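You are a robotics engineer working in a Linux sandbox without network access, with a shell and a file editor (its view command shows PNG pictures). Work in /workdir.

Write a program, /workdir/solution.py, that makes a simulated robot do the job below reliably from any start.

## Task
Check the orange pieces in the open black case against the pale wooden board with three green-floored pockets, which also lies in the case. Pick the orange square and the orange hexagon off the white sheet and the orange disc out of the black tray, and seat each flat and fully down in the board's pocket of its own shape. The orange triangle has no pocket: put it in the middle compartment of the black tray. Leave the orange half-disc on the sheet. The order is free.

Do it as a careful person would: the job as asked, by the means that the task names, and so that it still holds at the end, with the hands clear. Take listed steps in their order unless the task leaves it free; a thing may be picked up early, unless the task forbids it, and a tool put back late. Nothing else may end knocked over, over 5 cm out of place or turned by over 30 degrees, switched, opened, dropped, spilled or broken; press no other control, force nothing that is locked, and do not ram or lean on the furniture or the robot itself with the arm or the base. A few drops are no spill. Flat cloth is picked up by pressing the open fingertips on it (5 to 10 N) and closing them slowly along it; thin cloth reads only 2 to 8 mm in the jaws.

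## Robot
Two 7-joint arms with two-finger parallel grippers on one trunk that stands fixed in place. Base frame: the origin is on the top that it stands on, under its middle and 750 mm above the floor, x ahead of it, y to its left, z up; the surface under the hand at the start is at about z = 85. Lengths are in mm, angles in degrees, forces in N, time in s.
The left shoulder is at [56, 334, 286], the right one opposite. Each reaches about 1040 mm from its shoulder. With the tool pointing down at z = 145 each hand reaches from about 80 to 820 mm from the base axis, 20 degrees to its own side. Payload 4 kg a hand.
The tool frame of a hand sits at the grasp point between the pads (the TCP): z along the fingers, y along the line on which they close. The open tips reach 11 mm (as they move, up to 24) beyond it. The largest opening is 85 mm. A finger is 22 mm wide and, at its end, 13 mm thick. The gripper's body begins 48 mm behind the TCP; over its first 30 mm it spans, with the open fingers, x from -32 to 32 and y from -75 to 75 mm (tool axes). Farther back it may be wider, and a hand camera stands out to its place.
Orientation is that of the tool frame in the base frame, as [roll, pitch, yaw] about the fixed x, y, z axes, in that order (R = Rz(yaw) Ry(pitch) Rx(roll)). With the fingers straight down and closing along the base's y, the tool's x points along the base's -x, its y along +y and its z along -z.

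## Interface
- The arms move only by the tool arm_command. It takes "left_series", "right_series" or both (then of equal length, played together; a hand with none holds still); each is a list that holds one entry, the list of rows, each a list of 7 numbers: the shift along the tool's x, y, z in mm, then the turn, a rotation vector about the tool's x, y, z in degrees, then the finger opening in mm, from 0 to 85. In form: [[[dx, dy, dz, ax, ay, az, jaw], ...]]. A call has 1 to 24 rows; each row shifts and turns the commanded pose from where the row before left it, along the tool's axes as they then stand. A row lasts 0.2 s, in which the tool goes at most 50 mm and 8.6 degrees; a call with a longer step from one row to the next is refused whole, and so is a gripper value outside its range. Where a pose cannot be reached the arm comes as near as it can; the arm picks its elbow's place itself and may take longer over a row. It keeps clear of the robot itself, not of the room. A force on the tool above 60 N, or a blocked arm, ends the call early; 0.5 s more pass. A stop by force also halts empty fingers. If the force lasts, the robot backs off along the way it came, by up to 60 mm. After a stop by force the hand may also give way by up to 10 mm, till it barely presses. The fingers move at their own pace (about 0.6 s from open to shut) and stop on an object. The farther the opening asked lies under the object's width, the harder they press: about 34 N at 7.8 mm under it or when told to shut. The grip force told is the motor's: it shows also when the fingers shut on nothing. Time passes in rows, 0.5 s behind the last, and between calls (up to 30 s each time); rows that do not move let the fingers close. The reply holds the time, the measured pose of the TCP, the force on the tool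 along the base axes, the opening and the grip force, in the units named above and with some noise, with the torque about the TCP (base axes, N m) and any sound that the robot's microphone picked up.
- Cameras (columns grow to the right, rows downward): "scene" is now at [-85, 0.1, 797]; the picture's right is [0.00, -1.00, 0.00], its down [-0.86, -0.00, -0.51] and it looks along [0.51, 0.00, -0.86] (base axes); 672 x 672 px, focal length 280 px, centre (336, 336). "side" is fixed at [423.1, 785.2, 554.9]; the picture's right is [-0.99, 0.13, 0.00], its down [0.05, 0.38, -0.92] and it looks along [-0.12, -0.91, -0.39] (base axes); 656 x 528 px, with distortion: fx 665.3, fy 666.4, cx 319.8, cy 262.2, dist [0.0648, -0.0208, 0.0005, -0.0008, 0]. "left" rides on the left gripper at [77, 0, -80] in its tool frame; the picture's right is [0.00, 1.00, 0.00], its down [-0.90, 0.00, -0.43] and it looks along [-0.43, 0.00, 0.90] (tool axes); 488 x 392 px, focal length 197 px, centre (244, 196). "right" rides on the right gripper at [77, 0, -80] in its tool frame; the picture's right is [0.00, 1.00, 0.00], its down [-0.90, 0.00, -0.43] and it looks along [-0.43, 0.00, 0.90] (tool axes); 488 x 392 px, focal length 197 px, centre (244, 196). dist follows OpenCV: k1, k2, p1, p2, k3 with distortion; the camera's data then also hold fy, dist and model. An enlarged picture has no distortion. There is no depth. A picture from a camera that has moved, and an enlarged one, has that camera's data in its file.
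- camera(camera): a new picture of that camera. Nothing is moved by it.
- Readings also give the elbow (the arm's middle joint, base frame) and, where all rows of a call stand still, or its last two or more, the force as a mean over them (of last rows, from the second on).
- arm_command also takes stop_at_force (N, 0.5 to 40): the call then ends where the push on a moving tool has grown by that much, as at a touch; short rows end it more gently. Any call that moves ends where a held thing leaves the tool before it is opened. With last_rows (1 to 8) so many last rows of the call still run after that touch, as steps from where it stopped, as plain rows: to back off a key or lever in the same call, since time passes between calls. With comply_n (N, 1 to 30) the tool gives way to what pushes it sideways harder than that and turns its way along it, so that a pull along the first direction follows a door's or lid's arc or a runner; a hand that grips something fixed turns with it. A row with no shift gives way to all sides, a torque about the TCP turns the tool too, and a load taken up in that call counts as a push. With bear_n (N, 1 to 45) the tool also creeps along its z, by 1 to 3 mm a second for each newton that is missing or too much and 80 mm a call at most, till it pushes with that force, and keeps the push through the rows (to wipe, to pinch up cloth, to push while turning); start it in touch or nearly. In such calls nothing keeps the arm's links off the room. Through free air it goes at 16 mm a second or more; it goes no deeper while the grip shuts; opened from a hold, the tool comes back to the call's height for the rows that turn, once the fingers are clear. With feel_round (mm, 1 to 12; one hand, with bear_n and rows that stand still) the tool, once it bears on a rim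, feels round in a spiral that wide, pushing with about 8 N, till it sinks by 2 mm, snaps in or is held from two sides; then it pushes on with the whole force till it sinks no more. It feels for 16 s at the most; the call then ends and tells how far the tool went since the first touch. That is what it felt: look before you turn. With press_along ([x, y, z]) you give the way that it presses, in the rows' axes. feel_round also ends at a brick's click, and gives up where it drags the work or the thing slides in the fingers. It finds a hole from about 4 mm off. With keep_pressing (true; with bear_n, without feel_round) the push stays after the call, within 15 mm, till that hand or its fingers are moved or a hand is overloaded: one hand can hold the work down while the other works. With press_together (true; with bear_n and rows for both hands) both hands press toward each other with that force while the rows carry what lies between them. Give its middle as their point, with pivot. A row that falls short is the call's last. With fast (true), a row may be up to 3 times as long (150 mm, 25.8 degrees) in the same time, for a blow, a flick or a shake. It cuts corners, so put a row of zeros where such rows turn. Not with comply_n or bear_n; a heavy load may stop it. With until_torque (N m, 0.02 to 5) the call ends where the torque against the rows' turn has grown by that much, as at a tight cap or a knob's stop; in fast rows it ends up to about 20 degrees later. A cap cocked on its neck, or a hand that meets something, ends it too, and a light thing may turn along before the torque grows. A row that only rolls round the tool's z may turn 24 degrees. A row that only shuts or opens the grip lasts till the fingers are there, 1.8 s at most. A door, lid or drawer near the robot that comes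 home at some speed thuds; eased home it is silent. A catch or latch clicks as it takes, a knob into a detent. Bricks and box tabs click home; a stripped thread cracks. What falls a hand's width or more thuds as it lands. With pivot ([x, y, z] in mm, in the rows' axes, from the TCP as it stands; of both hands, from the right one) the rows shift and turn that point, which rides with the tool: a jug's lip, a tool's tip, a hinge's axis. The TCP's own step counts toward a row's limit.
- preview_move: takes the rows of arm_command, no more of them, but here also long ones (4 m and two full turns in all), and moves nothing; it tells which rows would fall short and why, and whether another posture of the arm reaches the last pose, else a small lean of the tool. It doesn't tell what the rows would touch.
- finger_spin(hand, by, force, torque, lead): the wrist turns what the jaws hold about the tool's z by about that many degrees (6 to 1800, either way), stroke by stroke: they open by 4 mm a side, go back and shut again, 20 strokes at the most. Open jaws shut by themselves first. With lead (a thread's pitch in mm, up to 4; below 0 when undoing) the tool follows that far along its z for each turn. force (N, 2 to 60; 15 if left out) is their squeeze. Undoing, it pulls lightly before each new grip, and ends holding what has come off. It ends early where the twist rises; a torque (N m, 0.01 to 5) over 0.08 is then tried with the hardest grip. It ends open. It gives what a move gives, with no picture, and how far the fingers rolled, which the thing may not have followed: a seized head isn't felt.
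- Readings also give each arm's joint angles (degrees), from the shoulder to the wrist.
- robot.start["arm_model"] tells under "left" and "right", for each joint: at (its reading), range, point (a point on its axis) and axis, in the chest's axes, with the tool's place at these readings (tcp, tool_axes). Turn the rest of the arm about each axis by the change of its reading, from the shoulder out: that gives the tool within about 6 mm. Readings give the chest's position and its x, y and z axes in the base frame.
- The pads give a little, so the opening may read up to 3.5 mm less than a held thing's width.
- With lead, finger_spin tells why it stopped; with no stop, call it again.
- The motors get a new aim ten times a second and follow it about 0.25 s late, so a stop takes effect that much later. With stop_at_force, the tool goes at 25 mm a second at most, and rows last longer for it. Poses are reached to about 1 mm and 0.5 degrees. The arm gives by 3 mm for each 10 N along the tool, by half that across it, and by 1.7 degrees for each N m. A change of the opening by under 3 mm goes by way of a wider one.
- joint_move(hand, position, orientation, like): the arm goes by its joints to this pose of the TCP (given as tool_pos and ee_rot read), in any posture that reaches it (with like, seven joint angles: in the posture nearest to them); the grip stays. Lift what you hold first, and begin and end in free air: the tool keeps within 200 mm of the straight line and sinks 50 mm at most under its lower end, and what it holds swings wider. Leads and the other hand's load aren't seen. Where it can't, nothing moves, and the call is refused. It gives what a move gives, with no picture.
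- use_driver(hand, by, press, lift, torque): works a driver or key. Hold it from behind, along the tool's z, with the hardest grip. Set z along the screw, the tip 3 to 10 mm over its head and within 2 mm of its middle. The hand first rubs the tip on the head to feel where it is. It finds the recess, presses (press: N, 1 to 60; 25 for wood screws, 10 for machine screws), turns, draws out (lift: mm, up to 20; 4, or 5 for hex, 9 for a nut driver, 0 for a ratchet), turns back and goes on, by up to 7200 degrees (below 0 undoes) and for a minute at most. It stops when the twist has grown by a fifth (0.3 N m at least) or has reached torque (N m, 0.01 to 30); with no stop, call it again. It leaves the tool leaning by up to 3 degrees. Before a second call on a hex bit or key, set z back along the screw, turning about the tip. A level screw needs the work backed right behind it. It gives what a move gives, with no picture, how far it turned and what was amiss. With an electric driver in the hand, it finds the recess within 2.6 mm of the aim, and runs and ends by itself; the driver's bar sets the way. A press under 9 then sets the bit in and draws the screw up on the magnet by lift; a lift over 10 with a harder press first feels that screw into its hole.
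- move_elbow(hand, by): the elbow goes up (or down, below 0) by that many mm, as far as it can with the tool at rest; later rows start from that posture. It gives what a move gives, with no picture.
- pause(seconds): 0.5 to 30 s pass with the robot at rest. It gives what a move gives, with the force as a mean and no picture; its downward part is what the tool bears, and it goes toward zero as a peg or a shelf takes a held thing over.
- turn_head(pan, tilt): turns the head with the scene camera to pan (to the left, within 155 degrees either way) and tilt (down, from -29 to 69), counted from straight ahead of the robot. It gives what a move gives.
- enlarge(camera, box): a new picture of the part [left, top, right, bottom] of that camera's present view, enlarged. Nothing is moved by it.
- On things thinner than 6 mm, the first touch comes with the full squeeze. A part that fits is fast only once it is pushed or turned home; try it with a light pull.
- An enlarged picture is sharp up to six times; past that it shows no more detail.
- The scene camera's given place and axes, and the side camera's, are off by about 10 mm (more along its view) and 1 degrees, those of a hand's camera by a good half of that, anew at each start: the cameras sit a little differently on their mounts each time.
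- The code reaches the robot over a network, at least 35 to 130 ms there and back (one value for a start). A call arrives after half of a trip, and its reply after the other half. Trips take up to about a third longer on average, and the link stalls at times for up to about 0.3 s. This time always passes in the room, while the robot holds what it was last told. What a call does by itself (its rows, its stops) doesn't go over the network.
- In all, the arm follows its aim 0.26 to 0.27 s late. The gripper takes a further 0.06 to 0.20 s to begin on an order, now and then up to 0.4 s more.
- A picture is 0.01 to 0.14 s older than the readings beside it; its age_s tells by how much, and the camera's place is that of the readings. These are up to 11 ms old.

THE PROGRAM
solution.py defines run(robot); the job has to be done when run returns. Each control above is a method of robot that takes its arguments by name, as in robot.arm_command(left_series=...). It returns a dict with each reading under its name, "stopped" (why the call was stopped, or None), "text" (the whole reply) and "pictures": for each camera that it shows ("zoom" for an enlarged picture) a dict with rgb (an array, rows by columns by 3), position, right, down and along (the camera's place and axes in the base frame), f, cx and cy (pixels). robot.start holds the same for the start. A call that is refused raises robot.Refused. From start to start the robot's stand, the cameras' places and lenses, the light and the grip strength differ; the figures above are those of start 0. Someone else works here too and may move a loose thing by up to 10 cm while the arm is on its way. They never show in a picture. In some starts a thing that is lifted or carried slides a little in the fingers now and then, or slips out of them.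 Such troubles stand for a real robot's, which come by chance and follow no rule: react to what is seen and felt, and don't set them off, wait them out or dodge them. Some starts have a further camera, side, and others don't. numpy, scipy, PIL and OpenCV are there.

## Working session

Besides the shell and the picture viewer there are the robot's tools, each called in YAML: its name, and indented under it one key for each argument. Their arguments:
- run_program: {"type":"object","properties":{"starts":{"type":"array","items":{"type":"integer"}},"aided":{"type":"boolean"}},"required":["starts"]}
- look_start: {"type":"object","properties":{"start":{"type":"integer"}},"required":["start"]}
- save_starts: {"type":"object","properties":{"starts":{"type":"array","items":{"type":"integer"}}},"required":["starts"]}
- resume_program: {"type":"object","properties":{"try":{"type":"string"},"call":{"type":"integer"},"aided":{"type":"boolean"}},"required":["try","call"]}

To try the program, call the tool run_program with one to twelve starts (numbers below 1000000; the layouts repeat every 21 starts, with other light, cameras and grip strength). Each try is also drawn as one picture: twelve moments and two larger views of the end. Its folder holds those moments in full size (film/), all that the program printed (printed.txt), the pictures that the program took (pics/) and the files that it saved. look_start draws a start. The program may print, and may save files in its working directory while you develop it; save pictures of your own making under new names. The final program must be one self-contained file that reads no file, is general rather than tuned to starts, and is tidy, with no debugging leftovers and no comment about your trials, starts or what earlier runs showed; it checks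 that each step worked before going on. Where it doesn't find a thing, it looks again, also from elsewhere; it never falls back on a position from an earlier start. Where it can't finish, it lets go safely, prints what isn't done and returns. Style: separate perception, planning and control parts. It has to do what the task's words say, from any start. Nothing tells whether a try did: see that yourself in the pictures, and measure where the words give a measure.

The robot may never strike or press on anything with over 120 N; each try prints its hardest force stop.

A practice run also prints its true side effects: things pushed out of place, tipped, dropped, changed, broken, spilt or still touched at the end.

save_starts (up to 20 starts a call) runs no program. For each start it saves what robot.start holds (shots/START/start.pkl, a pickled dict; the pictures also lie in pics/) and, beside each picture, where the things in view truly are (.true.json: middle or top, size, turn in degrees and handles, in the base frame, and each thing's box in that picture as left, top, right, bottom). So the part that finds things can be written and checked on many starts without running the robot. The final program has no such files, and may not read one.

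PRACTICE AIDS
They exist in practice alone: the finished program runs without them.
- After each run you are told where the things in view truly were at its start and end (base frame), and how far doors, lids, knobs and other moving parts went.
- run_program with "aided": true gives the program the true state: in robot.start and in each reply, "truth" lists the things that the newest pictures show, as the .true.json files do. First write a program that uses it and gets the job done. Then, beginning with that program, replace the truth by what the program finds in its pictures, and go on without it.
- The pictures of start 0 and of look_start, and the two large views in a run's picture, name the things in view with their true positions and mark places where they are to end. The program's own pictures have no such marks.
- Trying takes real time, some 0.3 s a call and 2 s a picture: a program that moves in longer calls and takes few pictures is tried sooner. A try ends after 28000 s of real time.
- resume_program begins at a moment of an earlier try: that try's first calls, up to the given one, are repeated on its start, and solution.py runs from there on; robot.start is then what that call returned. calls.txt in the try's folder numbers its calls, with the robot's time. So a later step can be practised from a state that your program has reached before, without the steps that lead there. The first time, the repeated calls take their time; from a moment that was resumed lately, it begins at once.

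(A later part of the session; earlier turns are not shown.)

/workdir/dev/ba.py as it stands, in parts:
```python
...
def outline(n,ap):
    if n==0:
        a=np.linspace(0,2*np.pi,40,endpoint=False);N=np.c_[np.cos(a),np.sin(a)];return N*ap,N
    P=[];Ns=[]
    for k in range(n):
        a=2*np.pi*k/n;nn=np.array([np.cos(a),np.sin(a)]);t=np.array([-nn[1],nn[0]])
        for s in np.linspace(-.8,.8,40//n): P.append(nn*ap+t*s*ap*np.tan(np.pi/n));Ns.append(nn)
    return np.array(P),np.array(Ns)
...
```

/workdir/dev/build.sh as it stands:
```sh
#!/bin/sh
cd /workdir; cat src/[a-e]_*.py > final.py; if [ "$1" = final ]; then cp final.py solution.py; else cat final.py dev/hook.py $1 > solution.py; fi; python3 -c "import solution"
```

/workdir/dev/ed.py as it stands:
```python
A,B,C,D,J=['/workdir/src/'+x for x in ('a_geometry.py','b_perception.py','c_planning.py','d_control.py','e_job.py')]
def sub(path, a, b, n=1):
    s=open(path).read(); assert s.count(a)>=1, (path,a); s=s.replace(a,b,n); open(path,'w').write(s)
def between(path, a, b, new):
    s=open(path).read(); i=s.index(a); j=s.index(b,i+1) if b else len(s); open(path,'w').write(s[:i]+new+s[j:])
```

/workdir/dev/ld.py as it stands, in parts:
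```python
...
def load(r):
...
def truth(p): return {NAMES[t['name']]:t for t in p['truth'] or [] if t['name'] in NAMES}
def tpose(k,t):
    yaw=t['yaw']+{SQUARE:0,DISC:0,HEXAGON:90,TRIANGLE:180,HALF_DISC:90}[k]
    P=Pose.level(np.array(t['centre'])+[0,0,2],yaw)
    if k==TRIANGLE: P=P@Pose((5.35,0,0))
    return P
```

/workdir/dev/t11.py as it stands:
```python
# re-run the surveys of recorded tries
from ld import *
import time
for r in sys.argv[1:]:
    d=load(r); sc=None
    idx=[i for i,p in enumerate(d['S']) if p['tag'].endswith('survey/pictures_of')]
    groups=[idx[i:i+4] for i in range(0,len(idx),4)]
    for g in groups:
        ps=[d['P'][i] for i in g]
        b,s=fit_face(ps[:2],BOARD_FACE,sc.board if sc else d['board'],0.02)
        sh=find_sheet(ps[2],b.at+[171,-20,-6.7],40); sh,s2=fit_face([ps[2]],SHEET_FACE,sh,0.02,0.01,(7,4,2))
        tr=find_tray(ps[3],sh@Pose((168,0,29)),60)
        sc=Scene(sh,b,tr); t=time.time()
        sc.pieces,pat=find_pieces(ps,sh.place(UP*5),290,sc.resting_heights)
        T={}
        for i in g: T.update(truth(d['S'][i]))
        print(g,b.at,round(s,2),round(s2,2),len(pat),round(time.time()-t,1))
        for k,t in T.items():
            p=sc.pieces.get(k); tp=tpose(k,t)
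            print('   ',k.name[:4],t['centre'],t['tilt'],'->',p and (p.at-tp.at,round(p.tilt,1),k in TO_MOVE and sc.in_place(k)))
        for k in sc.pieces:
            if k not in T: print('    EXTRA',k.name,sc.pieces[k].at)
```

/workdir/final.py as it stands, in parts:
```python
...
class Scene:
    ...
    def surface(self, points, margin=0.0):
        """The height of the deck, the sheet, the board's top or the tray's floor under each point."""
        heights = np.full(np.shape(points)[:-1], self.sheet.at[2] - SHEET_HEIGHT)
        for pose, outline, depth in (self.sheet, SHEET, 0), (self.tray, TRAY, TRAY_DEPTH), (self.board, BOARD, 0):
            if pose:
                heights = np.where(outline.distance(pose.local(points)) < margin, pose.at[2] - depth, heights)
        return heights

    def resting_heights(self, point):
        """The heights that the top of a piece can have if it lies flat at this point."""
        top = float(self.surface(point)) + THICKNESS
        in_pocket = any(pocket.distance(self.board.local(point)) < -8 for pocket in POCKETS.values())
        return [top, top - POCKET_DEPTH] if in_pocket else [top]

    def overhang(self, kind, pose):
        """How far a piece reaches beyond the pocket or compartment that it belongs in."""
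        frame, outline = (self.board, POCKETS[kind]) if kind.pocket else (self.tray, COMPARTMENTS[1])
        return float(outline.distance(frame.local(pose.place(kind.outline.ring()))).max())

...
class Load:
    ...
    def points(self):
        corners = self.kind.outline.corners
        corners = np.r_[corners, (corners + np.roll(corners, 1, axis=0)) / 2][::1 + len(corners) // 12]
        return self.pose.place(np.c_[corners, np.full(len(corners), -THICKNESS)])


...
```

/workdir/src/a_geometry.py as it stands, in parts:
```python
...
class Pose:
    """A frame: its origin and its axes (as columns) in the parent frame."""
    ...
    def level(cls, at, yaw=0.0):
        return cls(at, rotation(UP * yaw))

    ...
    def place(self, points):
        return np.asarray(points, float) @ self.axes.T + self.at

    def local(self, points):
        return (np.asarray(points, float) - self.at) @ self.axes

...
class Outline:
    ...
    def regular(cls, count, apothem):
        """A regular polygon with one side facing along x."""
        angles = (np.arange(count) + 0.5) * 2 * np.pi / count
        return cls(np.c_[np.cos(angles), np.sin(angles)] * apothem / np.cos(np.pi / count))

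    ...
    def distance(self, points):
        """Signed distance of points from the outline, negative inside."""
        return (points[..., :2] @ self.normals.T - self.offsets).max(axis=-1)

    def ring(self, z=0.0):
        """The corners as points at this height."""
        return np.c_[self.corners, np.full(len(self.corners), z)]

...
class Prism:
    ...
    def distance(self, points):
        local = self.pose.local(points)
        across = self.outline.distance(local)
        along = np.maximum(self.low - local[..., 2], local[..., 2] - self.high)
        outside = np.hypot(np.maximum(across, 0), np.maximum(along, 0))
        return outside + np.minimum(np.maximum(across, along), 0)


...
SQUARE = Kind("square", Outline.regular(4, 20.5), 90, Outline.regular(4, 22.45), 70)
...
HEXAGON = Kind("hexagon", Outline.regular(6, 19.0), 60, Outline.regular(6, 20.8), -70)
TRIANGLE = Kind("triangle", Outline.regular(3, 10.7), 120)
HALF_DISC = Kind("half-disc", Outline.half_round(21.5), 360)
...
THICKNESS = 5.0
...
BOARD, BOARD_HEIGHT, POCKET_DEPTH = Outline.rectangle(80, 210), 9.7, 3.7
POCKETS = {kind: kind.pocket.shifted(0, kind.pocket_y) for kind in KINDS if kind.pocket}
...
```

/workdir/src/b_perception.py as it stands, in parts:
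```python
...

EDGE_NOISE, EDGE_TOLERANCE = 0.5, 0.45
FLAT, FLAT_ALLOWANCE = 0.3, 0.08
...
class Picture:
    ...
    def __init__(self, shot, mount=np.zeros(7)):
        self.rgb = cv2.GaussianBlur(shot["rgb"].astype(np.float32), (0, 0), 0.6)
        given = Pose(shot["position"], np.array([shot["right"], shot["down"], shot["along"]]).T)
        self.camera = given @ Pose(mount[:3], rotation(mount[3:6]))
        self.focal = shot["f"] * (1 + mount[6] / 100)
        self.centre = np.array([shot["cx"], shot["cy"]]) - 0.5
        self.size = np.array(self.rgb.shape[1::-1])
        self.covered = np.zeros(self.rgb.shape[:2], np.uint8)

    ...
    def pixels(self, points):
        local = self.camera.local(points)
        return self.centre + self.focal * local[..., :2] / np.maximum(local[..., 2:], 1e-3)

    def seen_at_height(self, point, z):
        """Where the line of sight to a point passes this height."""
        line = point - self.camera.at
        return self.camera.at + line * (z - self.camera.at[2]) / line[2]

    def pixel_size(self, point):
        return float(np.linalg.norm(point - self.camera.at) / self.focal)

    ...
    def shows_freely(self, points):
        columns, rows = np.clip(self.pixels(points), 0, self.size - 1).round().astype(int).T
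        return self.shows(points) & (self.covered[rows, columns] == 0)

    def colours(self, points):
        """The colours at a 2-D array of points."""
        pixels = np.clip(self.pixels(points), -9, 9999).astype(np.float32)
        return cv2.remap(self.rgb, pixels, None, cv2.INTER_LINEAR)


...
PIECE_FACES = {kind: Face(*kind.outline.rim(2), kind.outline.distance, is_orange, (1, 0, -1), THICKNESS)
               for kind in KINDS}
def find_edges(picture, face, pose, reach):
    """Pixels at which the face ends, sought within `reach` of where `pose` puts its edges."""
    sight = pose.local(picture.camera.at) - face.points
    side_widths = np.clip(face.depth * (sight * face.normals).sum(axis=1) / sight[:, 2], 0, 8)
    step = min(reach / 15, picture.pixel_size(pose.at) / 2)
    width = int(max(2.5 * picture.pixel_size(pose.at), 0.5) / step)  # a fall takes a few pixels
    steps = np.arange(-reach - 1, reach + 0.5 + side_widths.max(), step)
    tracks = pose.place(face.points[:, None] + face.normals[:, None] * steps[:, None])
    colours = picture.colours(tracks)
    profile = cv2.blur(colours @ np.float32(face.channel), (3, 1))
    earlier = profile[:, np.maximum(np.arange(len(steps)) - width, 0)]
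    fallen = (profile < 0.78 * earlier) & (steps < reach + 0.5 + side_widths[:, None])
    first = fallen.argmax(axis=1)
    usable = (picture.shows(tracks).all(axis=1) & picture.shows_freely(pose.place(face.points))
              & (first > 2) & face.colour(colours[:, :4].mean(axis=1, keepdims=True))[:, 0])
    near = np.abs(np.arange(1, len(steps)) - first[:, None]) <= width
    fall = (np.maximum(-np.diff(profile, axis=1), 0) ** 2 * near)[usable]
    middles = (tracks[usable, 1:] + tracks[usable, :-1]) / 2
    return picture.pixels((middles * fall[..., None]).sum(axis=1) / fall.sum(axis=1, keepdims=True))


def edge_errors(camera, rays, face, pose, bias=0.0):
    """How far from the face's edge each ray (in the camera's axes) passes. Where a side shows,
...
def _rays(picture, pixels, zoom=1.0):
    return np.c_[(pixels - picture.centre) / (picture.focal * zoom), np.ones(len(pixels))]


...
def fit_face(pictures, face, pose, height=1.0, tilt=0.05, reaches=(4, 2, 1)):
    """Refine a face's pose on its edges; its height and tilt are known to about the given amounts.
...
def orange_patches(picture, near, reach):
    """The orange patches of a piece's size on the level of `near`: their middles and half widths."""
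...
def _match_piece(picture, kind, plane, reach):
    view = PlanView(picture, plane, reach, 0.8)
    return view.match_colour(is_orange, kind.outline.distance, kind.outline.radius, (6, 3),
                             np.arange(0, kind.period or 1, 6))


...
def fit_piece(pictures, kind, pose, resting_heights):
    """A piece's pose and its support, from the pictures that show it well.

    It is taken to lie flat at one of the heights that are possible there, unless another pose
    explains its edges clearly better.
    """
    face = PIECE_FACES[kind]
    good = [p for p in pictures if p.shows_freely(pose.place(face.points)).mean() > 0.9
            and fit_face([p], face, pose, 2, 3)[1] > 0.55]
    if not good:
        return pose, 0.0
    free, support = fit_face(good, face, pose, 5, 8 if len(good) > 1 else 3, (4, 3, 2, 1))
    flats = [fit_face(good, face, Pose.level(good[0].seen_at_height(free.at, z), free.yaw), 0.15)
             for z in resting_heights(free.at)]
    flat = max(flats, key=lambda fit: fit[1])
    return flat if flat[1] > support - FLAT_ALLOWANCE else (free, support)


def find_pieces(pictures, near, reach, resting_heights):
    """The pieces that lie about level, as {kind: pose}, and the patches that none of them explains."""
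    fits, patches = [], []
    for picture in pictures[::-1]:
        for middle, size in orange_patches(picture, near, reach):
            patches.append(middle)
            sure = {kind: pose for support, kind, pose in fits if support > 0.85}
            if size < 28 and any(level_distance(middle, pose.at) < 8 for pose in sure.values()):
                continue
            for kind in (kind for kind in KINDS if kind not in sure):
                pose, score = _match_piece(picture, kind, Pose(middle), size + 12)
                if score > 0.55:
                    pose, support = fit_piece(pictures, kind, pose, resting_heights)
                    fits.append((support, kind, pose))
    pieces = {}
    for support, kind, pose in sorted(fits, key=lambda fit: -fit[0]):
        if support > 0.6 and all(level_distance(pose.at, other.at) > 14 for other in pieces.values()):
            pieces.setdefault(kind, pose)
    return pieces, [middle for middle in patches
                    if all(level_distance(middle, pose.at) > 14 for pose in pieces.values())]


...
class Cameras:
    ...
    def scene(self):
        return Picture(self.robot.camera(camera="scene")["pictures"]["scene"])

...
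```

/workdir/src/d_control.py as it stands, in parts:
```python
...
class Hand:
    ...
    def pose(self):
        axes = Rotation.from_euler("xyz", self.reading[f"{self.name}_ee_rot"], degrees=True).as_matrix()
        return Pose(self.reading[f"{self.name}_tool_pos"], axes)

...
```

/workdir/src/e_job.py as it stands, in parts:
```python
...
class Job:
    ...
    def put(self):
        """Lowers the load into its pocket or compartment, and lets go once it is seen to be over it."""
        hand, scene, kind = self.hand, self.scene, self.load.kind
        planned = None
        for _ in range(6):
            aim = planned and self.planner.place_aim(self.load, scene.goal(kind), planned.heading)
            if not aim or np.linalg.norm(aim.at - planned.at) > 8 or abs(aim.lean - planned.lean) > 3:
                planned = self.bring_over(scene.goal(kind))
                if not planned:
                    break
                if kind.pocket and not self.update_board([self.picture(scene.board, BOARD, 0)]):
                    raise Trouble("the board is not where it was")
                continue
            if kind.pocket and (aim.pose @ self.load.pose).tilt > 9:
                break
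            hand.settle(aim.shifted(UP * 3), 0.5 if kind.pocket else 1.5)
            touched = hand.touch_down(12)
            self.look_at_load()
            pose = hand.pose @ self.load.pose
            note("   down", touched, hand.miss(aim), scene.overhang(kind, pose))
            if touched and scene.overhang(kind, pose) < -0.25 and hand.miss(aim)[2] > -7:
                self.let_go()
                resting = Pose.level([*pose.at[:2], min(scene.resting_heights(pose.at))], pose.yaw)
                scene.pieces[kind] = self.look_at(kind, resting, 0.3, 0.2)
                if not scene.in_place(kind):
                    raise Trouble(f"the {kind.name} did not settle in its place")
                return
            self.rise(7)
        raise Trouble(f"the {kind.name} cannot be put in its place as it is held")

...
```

View /workdir/m1.png

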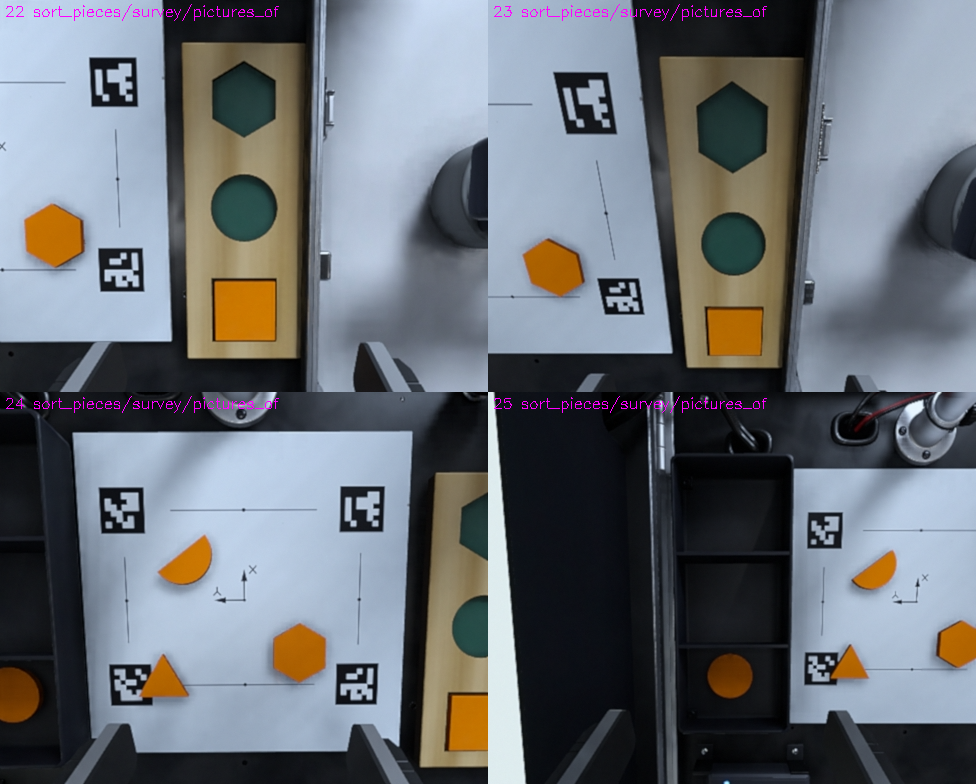

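```bash
cd /workdir/dev && cat > t12.py <<'EOF'
from ld import *
d=load('008_start2'); g=[22,23,24,25]; ps=[d['P'][i] for i in g]
T={}
for i in g: T.update(truth(d['S'][i]))
ims=[]
def show(P,raw,kind,fit):
    face=PIECE_FACES[kind]
    e=find_edges(P,face,fit,1.5)
    c=P.pixels(fit.at); r=int(30/P.pixel_size(fit.at)); k=330/(2*r)
    M=np.float32([[k,0,165-k*c[0]],[0,k,165-k*c[1]]])
    im=cv2.warpAffine(raw,M,(330,330),flags=cv2.INTER_CUBIC)
    f=lambda p:(p*k+M[:,2])
    for z,col in ((0,(0,255,0)),(-5,(0,120,255))):
        cv2.polylines(im,[np.int32(f(P.pixels(fit.place(kind.outline.ring(z))))*16)],True,col,1,cv2.LINE_AA,4)
    for p in f(e): cv2.circle(im,tuple(np.int32(p*16)),24,(255,0,255),-1,cv2.LINE_AA,4)
    ims.append(im)
for k in (SQUARE,HEXAGON,TRIANGLE):
    tp=tpose(k,T[k]); tp.at[2]={SQUARE:95.9}.get(k,92.9)
    face=PIECE_FACES[k]
    for P,i in zip(ps,g):
        m=F._match_piece(P,k,Pose(tp.at),34)
        f=fit_face([P],face,m[0],2,3)
        print(k.name,i,P.shows_freely(tp.place(face.points)).mean(),m[0].at,m[0].yaw,m[1],f[0].at,f[1])
    good=[P for P in ps if P.shows_freely(tp.place(face.points)).mean()>.9]
    fl,s=fit_face(good,face,tp,.15); print(fl.at,s); fr,s=fit_face(good,face,tp,5,8); print(fr.at,fr.tilt,s)
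    for P,i in zip(ps,g): show(P,d['S'][i]['rgb'],k,fl)
cv2.imwrite('../m1.png',np.vstack([np.hstack(ims[i:i+4]) for i in (0,4,8)])[...,::-1])
for P in ps: print(orange_patches(P,np.array([400,0,93.]),290))
EOF
python3 t12.py
```

```text
square 22 1.0 [228.8  90.2  95.9] 84.0 0.5211361646652222 [227.52  90.44  97.47] 1.0
square 23 1.0 [228.   87.8  95.9] 0.0 0.5227272510528564 [227.79  89.59  97.2 ] 1.0
square 24 0.5972222222222222 [230.4  91.   95.9] 0.0 0.4630681872367859 [227.03  91.58  95.  ] 0.9767441860465116
square 25 0.0 [194.4  57.4  95.9] 0.0 0.0 [194.4  57.4  95.9] 0.0
[227.67  90.68  95.75] 1.0
[227.74  91.61  93.88] 0.38913118361911936 1.0
hexagon 22 1.0 [358.4  39.   92.9] 0.0 0.9061486721038818 [358.99  39.11  92.03] 1.0
hexagon 23 1.0 [358.4  38.2  92.9] 0.0 0.9174153804779053 [359.41  38.63  91.93] 1.0
hexagon 24 1.0 [360.   38.2  92.9] 0.0 0.8582677841186523 [359.32  39.02  91.14] 1.0
hexagon 25 0.7708333333333334 [361.6  39.   92.9] 0.0 0.7296085357666016 [359.96  38.72  92.72] 0.918918918918919
[359.25  38.84  92.58] 0.7638888888888888
[359.39  38.94  91.57] 2.9724561103294946 1.0
triangle 22 0.0 [426.4   26.75  92.9 ] 0.0 0.0 [426.4   26.75  92.9 ] 0.0
triangle 23 0.0 [426.4   26.75  92.9 ] 0.0 0.0 [426.4   26.75  92.9 ] 0.0
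triangle 24 1.0 [460.    59.55  92.9 ] 90.0 0.8726133108139038 [459.45  60.03  92.49] 0.9791666666666666
triangle 25 1.0 [460.8   59.55  92.9 ] 90.0 0.8340785503387451 [460.07  60.01  92.55] 0.9791666666666666
[459.78  59.92  92.67] 0.8541666666666666
[459.67  60.1   91.78] 1.8040355901134608 0.9583333333333334
[(array([358.,  39.,  93.]), np.float64(20.25)), (array([227.5,  91.5,  93. ]), np.float64(22.5))]
[(array([358. ,  37.5,  93. ]), np.float64(21.0)), (array([229. ,  91.5,  93. ]), np.float64(23.25))]
[(array([439., -24.,  93.]), np.float64(18.0)), (array([359.5,  39. ,  93. ]), np.float64(20.25)), (array([460.,  60.,  93.]), np.float64(16.5)), (array([566.5,  70.5,  93. ]), np.float64(21.0)), (array([233.5,  91.5,  93. ]), np.float64(22.5))]
[(array([439., -24.,  93.]), np.float64(18.0)), (array([362.5,  39. ,  93. ]), np.float64(20.25)), (array([461.5,  60. ,  93. ]), np.float64(16.5)), (array([571.,  69.,  93.]), np.float64(21.0))]
```

View /workdir/m1.png

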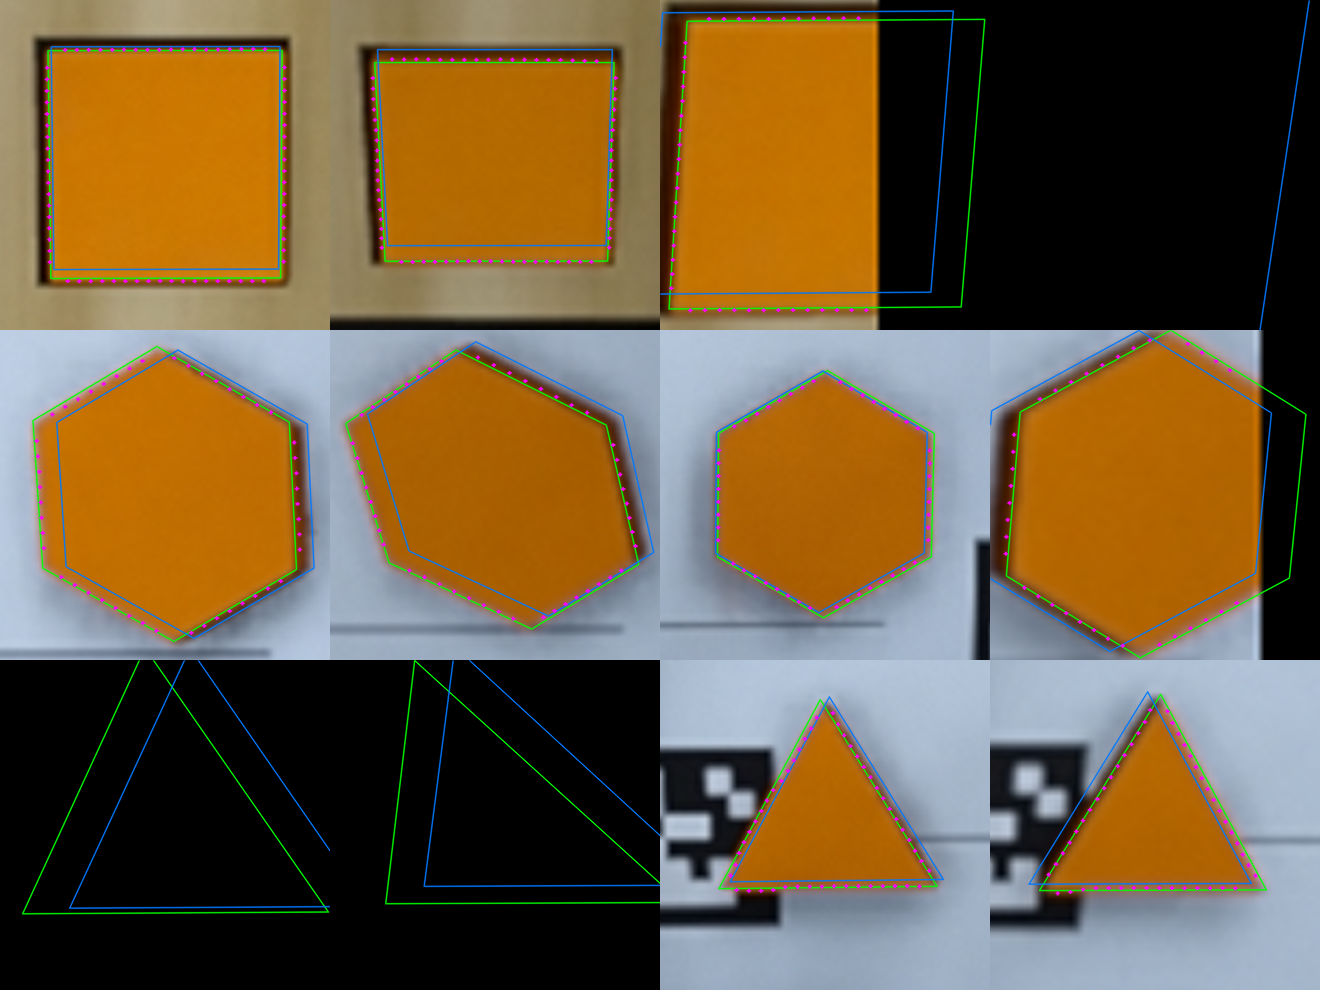

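```bash
cd /workdir && python3 - <<'EOF'
import sys; sys.path.insert(0,'/workdir/dev')
from ed import *
sub(B,'''        self.rgb = cv2.GaussianBlur(shot["rgb"].astype(np.float32), (0, 0), 0.6)
''','''        self.light = cv2.GaussianBlur((shot["rgb"] / np.float32(255)) ** GAMMA, (0, 0), 0.6)
        self.rgb = 255 * self.light ** (1 / GAMMA)
''')
sub(B,'''    def colours(self, points):
        """The colours at a 2-D array of points."""
        pixels = np.clip(self.pixels(points), -9, 9999).astype(np.float32)
        return cv2.remap(self.rgb, pixels, None, cv2.INTER_LINEAR)
''','''    def colours(self, points):
        """The colours at a 2-D array of points."""
        pixels = np.clip(self.pixels(points), -9, 9999).astype(np.float32)
        return 255 * cv2.remap(self.light, pixels, None, cv2.INTER_LINEAR) ** (1 / GAMMA)
''')
sub(B,'''        self.rgb = 255 * self.light ** (1 / GAMMA)
''','')
sub(B,'self.size = np.array(self.rgb.shape[1::-1])','self.size = np.array(self.light.shape[1::-1])')
sub(B,'self.covered = np.zeros(self.rgb.shape[:2], np.uint8)','self.covered = np.zeros(self.light.shape[:2], np.uint8)')
sub(B,'profile = cv2.blur(colours @ np.float32(face.channel), (3, 1))','profile = cv2.blur(colours ** GAMMA @ np.float32(face.channel), (3, 1))')
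sub(B,'profile < 0.78 * earlier','profile < 0.78 ** GAMMA * earlier')
sub(B,'EDGE_NOISE, EDGE_TOLERANCE','GAMMA = 2.2\nEDGE_NOISE, EDGE_TOLERANCE')
sub(B,'if score > 0.55:\n                    pose, support = fit_piece','if score > 0.4:\n                    pose, support = fit_piece')
EOF
dev/build.sh; cd dev; cat > t13.py <<'EOF'
from ld import *
import glob
for gam in (1.0,1.6,2.2):
  F.GAMMA=gam
  for f in glob.glob('../runs/*/mount3.pkl'): os.remove(f)
  for r in ('008_start0','008_start2'):
    d=load(r)
    idx=[i for i,p in enumerate(d['S']) if p['tag'].endswith('survey/pictures_of')]
    res={}
    for g in [idx[i:i+4] for i in range(0,len(idx),4)]:
        ps=[d['P'][i] for i in g]; T={}
        for i in g: T.update(truth(d['S'][i]))
        for k,t in T.items():
            if t['tilt']>0.5: continue
            tp=tpose(k,t); z=t['centre'][2]
            tp.at[2]={91:93,94:96,92:93,88:90}[z]+d['board'].at[2]-94.7
            face=PIECE_FACES[k]
            good=[P for P in ps if P.shows_freely(tp.place(face.points)).mean()>.9]
            if len(good)<2: continue
            fl,s=fit_face(good,face,tp,.15); fr,s2=fit_face(good,face,tp,5,8)
            res.setdefault((k.name,z),[]).append((s,s2,fr.tilt,fr.at[2]-tp.at[2]))
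    for k,v in res.items(): print(gam,r[-1],k,np.mean(v,axis=0),np.min(v,axis=0)[0].round(2))
EOF
python3 t13.py
```

```text
Traceback (most recent call last):
  File "/workdir/dev/t13.py", line 7, in <module>
    d=load(r)
  File "/workdir/dev/ld.py", line 17, in load
    b=find_board(Picture(shots[0]),[250,30],200)
  File "/workdir/final.py", line 500, in find_board
    view = PlanView(picture, Pose(near), reach + BOARD.radius, 3.0)
  File "/workdir/final.py", line 344, in __init__
    self.points = plane.place(np.dstack([*np.meshgrid(ticks, ticks), np.zeros((len(ticks),) * 2)]))
                  ~~~~~~~~~~~^^^^^^^^^^^^^^^^^^^^^^^^^^^^^^^^^^^^^^^^^^^^^^^^^^^^^^^^^^^^^^^^^^^^^^
  File "/workdir/final.py", line 66, in place
    return np.asarray(points, float) @ self.axes.T + self.at
           ~~~~~~~~~~~~~~~~~~~~~~~~~~~~~~~~~~~~~~~~^~~~~~~~~
ValueError: operands could not be broadcast together with shapes (209,209,3) (2,) 
```

```bash
cd /workdir/dev && sed -i 's/\[250,30\],200/np.array([250,30,94.7]),200/' ld.py && python3 t13.py
```

```text
cal [-0.6   1.93  5.23 -0.29  0.38 -0.37  0.05] [279.73  19.28  94.64] 0.04009062377692654 [1.   1.   1.   0.95 1.   0.98 1.  ]
1.0 0 ('square', 91.0) [ 0.74  0.98  2.17 -1.3 ] 0.74
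1.0 0 ('hexagon', 91.0) [ 0.92  0.93  0.99 -0.61] 0.92
1.0 0 ('half-disc', 91.0) [ 0.97  0.99  1.48 -1.2 ] 0.87
1.0 0 ('triangle', 91.0) [ 0.77  0.92  1.79 -1.44] 0.74
1.0 0 ('square', 94.0) [ 1.    1.    0.51 -0.34] 1.0
1.0 0 ('disc', 94.0) [ 1.    1.    0.6  -0.38] 1.0
1.0 0 ('hexagon', 94.0) [ 1.    1.    0.7  -1.14] 1.0
cal [ 4.18 -4.02  1.38 -0.22  0.25 -0.19 -0.1 ] [227.69  20.    94.8 ] 0.01725076792277203 [1.   1.   1.   1.   1.   0.94 1.  ]
1.0 2 ('triangle', 91.0) [ 0.82  0.92  2.58 -0.43] 0.7
1.0 2 ('square', 91.0) [ 0.88  1.    2.73 -0.74] 0.88
1.0 2 ('hexagon', 91.0) [ 0.8   0.97  2.65 -0.73] 0.76
1.0 2 ('half-disc', 91.0) [ 0.97  0.99  1.83 -1.04] 0.85
1.0 2 ('square', 94.0) [ 1.    1.    0.37 -0.58] 1.0
1.0 2 ('disc', 94.0) [ 1.    1.    0.46 -0.37] 1.0
1.0 2 ('hexagon', 94.0) [1.   1.   0.64 0.46] 1.0
cal [-0.63  2.15  5.47 -0.23  0.39 -0.36  0.  ] [279.73  19.29  94.73] 0.03457742827795723 [1.   1.   1.   0.95 1.   0.98 1.  ]
1.6 0 ('square', 91.0) [ 0.98  0.98  0.54 -0.78] 0.98
1.6 0 ('hexagon', 91.0) [ 0.95  0.94  1.12 -0.04] 0.95
1.6 0 ('half-disc', 91.0) [ 0.97  0.98  1.01 -0.68] 0.94
1.6 0 ('triangle', 91.0) [ 0.9   0.98  2.46 -0.99] 0.81
1.6 0 ('square', 94.0) [ 0.99  1.    0.49 -0.66] 0.95
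1.6 0 ('disc', 94.0) [ 1.    1.    1.45 -0.32] 1.0
1.6 0 ('hexagon', 94.0) [ 1.    1.    0.44 -0.93] 1.0
cal [ 4.13 -3.77  1.63 -0.14  0.26 -0.18 -0.15] [227.67  20.    94.86] 0.01770607667685432 [1.   1.   1.   1.   1.   0.95 1.  ]
1.6 2 ('triangle', 91.0) [0.85 0.87 4.49 0.76] 0.74
1.6 2 ('square', 91.0) [ 1.    1.    1.07 -0.17] 1.0
1.6 2 ('hexagon', 91.0) [ 0.97  0.98  1.29 -0.65] 0.94
1.6 2 ('half-disc', 91.0) [ 0.98  0.98  1.36 -0.45] 0.96
1.6 2 ('square', 94.0) [ 0.99  1.    0.52 -0.  ] 0.97
1.6 2 ('disc', 94.0) [ 1.    1.    1.38 -0.05] 1.0
1.6 2 ('hexagon', 94.0) [1.   1.   0.99 0.49] 1.0
cal [-0.66  2.35  5.7  -0.16  0.39 -0.35 -0.05] [279.73  19.31  94.81] 0.02627804228635198 [1.   1.   1.   0.93 1.   0.94 1.  ]
2.2 0 ('square', 91.0) [ 0.98  0.98  0.11 -0.57] 0.98
2.2 0 ('hexagon', 91.0) [ 1.    1.    0.55 -0.26] 1.0
2.2 0 ('half-disc', 91.0) [ 0.94  0.97  1.12 -0.29] 0.89
2.2 0 ('triangle', 91.0) [ 0.89  0.96  2.34 -0.85] 0.81
2.2 0 ('square', 94.0) [ 0.94  0.94  0.61 -0.47] 0.81
2.2 0 ('disc', 94.0) [ 1.    1.    0.94 -0.62] 1.0
2.2 0 ('hexagon', 94.0) [ 0.97  0.97  1.5  -0.65] 0.97
cal [ 4.07 -3.54  1.83 -0.07  0.27 -0.18 -0.18] [227.64  20.    94.9 ] 0.022872778698281786 [0.99 1.   0.99 1.   0.97 0.92 1.  ]
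2.2 2 ('triangle', 91.0) [0.91 0.8  6.81 1.22] 0.8
2.2 2 ('square', 91.0) [1.   1.   0.54 0.08] 1.0
2.2 2 ('hexagon', 91.0) [ 0.98  0.99  0.86 -0.42] 0.95
2.2 2 ('half-disc', 91.0) [ 0.96  0.97  1.28 -0.24] 0.94
2.2 2 ('square', 94.0) [ 0.89  0.9   1.18 -0.63] 0.88
2.2 2 ('disc', 94.0) [0.99 1.   1.77 0.09] 0.97
2.2 2 ('hexagon', 94.0) [1.   1.   1.24 0.47] 1.0
```

```bash
cd /workdir && sed -i 's/^GAMMA = 2.2/GAMMA = 1.8/' src/b_perception.py && dev/build.sh && cd dev && rm ../runs/*/mount3.pkl; cat > t14.py <<'EOF'
from ld import *
for r in ('008_start0','008_start2'):
    d=load(r); res={}
    for i,(p,P) in enumerate(zip(d['S'],d['P'])):
        if p['cam']=='scene' or i<9: continue
        for k,t in truth(p).items():
            if t['tilt']>0.5 or t['centre'][2] not in (91,92,94,88) or P.pixel_size(np.array(t['centre']))>0.5 and not 'survey' in p['tag']: continue
            tp=tpose(k,t); z=t['centre'][2]
            tp.at[2]={91:93,94:96,92:93.5,88:90}[z]+d['board'].at[2]-94.7
            face=PIECE_FACES[k]
            if P.shows_freely(tp.place(face.points)).mean()<.7: continue
            fl,s=fit_face([P],face,tp,.02)
            if s<.5: continue
            e=edge_errors(P.camera,F._rays(P,find_edges(P,face,fl,1)),face,fl)
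            res.setdefault((k.name,z,P.pixel_size(tp.at)<.4),[]).append((np.median(e),np.std(e),P.pixel_size(tp.at)))
    for k,v in sorted(res.items()): print(r[-1],k,len(v),np.mean(v,axis=0))
EOF
python3 t14.py;  python3 t11.py 008_start0 008_start2 | grep -v " 0 -> (array.*), 0.0,"
```

```text
cal [-0.64  2.22  5.55 -0.21  0.39 -0.36 -0.02] [279.73  19.3   94.76] 0.032293282255590514 [1.   1.   1.   0.95 1.   0.98 1.  ]
0 ('disc', 92.0, False) 4 [-0.06  0.08  0.91]
0 ('disc', 92.0, True) 2 [-0.12  0.32  0.19]
0 ('disc', 94.0, False) 10 [-0.19  0.06  0.77]
0 ('disc', 94.0, True) 1 [-0.15  0.04  0.18]
0 ('half-disc', 91.0, False) 20 [-0.09  0.09  0.92]
0 ('hexagon', 91.0, False) 3 [-0.01  0.11  0.82]
0 ('hexagon', 91.0, True) 1 [-0.12  0.05  0.24]
0 ('hexagon', 94.0, False) 2 [-0.07  0.09  0.71]
0 ('hexagon', 94.0, True) 1 [-0.12  0.04  0.23]
0 ('square', 91.0, False) 3 [0.03 0.07 0.91]
0 ('square', 91.0, True) 1 [0.02 0.06 0.18]
0 ('square', 94.0, False) 18 [0.02 0.11 0.78]
0 ('square', 94.0, True) 11 [0.09 0.05 0.29]
0 ('triangle', 88.0, False) 3 [0.01 0.17 0.98]
0 ('triangle', 88.0, True) 10 [-0.12  0.14  0.28]
0 ('triangle', 91.0, False) 12 [-0.04  0.08  0.89]
0 ('triangle', 91.0, True) 1 [-0.18  0.02  0.2 ]
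0 ('triangle', 92.0, True) 1 [-0.15  0.02  0.2 ]
cal [ 4.11 -3.69  1.7  -0.12  0.27 -0.18 -0.16] [227.66  20.    94.87] 0.01886887640553562 [1.   1.   1.   1.   0.99 0.95 1.  ]
2 ('disc', 92.0, False) 3 [-0.06  0.08  0.94]
2 ('disc', 92.0, True) 2 [-0.09  0.34  0.19]
2 ('disc', 94.0, False) 13 [-0.13  0.08  0.68]
2 ('disc', 94.0, True) 3 [-0.12  0.03  0.37]
2 ('half-disc', 91.0, False) 18 [-0.06  0.11  0.9 ]
2 ('hexagon', 91.0, False) 23 [0.04 0.11 0.89]
2 ('hexagon', 91.0, True) 6 [-0.08  0.04  0.23]
2 ('hexagon', 94.0, False) 6 [-0.08  0.08  0.71]
2 ('hexagon', 94.0, True) 1 [-0.11  0.05  0.18]
2 ('square', 91.0, False) 4 [0.27 0.07 0.91]
2 ('square', 91.0, True) 1 [0.14 0.08 0.18]
2 ('square', 94.0, False) 16 [0.12 0.11 0.75]
2 ('square', 94.0, True) 19 [0.03 0.07 0.29]
2 ('triangle', 91.0, False) 18 [-0.25  0.07  0.89]
2 ('triangle', 91.0, True) 5 [-0.2   0.03  0.18]
[9, 10, 11, 12] [278.88  20.05  94.43] 1.0 0.99 1 1.6
[21, 22, 23, 24] [278.79  20.09  94.43] 0.95 0.94 0 1.8
    hexa [330.0, -52.0, 95.0] 12 -> (array([ 1. , -0.2, -0.3]), 11.4, False)
[31, 32, 33, 34] [278.79  20.09  94.43] 0.95 0.94 0 1.6
    hexa [330.0, -52.0, 95.0] 12 -> (array([ 1.04, -0.09, -0.24]), 11.4, False)
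[40, 41, 42, 43] [278.86  20.02  94.43] 0.78 0.94 0 1.8
    disc [283.0, 22.0, 96.0] 7 -> (array([-0.12,  0.13,  1.37]), 0.0, False)
    hexa [330.0, -52.0, 95.0] 12 -> (array([ 1.09, -0.32, -0.44]), 11.3, False)
[48, 49, 50, 51] [278.85  17.59  94.43] 0.74 0.95 0 1.6
    disc [281.0, 19.0, 96.0] 6 -> (array([ 0.51, -0.09,  1.41]), 0.0, False)
    hexa [331.0, -54.0, 94.0] 11 -> (array([1.14, 0.31, 0.65]), 11.1, False)
[59, 60, 61, 62] [278.76  17.44  94.43] 0.91 0.94 0 1.9
    hexa [332.0, -54.0, 94.0] 11 -> (array([0.17, 0.28, 0.35]), 10.9, False)
[65, 66, 67, 68] [278.66  17.39  94.42] 0.92 0.95 2 2.1
    tria [449.0, 158.0, 88.0] 0 -> None
    hexa [332.0, -54.0, 94.0] 11 -> (array([-0.12,  0.25,  0.87]), 10.8, False)
[74, 75, 76, 77] [278.95  17.55  94.42] 0.91 1.0 1 1.6
    tria [462.0, 165.0, 88.0] 0 -> None
    hexa [445.0, 170.0, 91.0] 10 -> None
[92, 93, 94, 95] [278.66  17.28  94.42] 0.83 1.0 0 1.6
    tria [462.0, 165.0, 88.0] 0 -> None
[9, 10, 11, 12] [228.4   20.25  94.65] 1.0 1.0 0 2.0
[22, 23, 24, 25] [228.32  20.18  94.65] 0.86 1.0 0 1.7
[32, 33, 34, 35] [228.23  20.12  94.65] 0.86 1.0 0 1.7
[43, 44, 45, 46] [229.32  24.41  94.65] 0.69 1.0 0 1.6
    tria [460.0, 55.0, 91.0] 0 -> (array([-0.07, -0.26,  0.46]), 5.9, False)
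[48, 49, 50, 51] [229.48  24.78  94.65] 0.7 1.01 0 1.6
    tria [460.0, 55.0, 91.0] 0 -> (array([ 0.02, -0.3 ,  0.94]), 4.4, False)
[56, 57, 58, 59] [229.3   24.6   94.65] 0.72 1.0 0 1.7
[69, 70, 71, 72] [229.42  24.54  94.65] 0.68 1.0 0 2.0
[74, 75, 76, 77] [229.52  24.58  94.65] 0.66 1.0 0 1.5
[82, 83, 84, 85] [229.54  24.57  94.65] 0.66 1.0 0 1.9
```

```bash
cd /workdir && python3 - <<'EOF'
import sys; sys.path.insert(0,'/workdir/dev')
from ed import *
sub(A,'Outline.regular(3, 10.7)','Outline.regular(3, 10.55)')
between(C,'    def resting_heights(','    def overhang(','''    def resting_height(self, point):
        """The height of the top of a piece that lies flat, and right down, at this point."""
        in_pocket = any(pocket.distance(self.board.local(point)) < 0 for pocket in POCKETS.values())
        return float(self.surface(point)) + THICKNESS - POCKET_DEPTH * in_pocket

''')
sub(B,'''    flats = [fit_face(good, face, Pose.level(good[0].seen_at_height(free.at, z), free.yaw), 0.15)
             for z in resting_heights(free.at)]
    flat = max(flats, key=lambda fit: fit[1])
''','''    flat = fit_face(good, face, Pose.level(good[0].seen_at_height(free.at, resting_height(free.at)), free.yaw), 0.15)
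''')
sub(B,'''    It is taken to lie flat at one of the heights that are possible there, unless another pose
    explains its edges clearly better.
''','''    It is taken to lie flat on what is under it, unless another pose fits its edges clearly better.
''')
sub(J,'min(scene.resting_heights(pose.at))','scene.resting_height(pose.at)')
for p in (B,J): 
    s=open(p).read().replace('resting_heights','resting_height'); open(p,'w').write(s)
EOF
sed -i 's/resting_heights/resting_height/' dev/t11.py; dev/build.sh; cd dev; python3 t11.py 008_start0 008_start2 | grep -v " 0 -> (array.*), 0.0," | grep -v "^\["
```

```text
    hexa [330.0, -52.0, 95.0] 12 -> (array([ 1. , -0.2, -0.3]), 11.4, False)
    hexa [330.0, -52.0, 95.0] 12 -> (array([ 1.04, -0.09, -0.24]), 11.4, False)
    disc [283.0, 22.0, 96.0] 7 -> (array([-0.29, -0.03, -0.09]), 7.3, False)
    hexa [330.0, -52.0, 95.0] 12 -> (array([ 1.09, -0.32, -0.44]), 11.3, False)
    disc [281.0, 19.0, 96.0] 6 -> (array([ 0.3 , -0.32,  0.22]), 5.7, False)
    hexa [331.0, -54.0, 94.0] 11 -> (array([1.14, 0.31, 0.65]), 11.1, False)
    hexa [332.0, -54.0, 94.0] 11 -> (array([0.17, 0.28, 0.35]), 10.9, False)
    tria [449.0, 158.0, 88.0] 0 -> None
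    hexa [332.0, -54.0, 94.0] 11 -> (array([-0.12,  0.25,  0.87]), 10.8, False)
    tria [462.0, 165.0, 88.0] 0 -> None
    hexa [445.0, 170.0, 91.0] 10 -> None
    tria [462.0, 165.0, 88.0] 0 -> None
    tria [460.0, 55.0, 91.0] 0 -> (array([-0.43, -0.51,  0.64]), 3.7, False)
    tria [460.0, 55.0, 91.0] 0 -> (array([ 0.04, -0.28,  0.91]), 3.9, False)
    tria [460.0, 55.0, 91.0] 0 -> (array([ 0.02, -0.41,  0.97]), 4.3, False)
```

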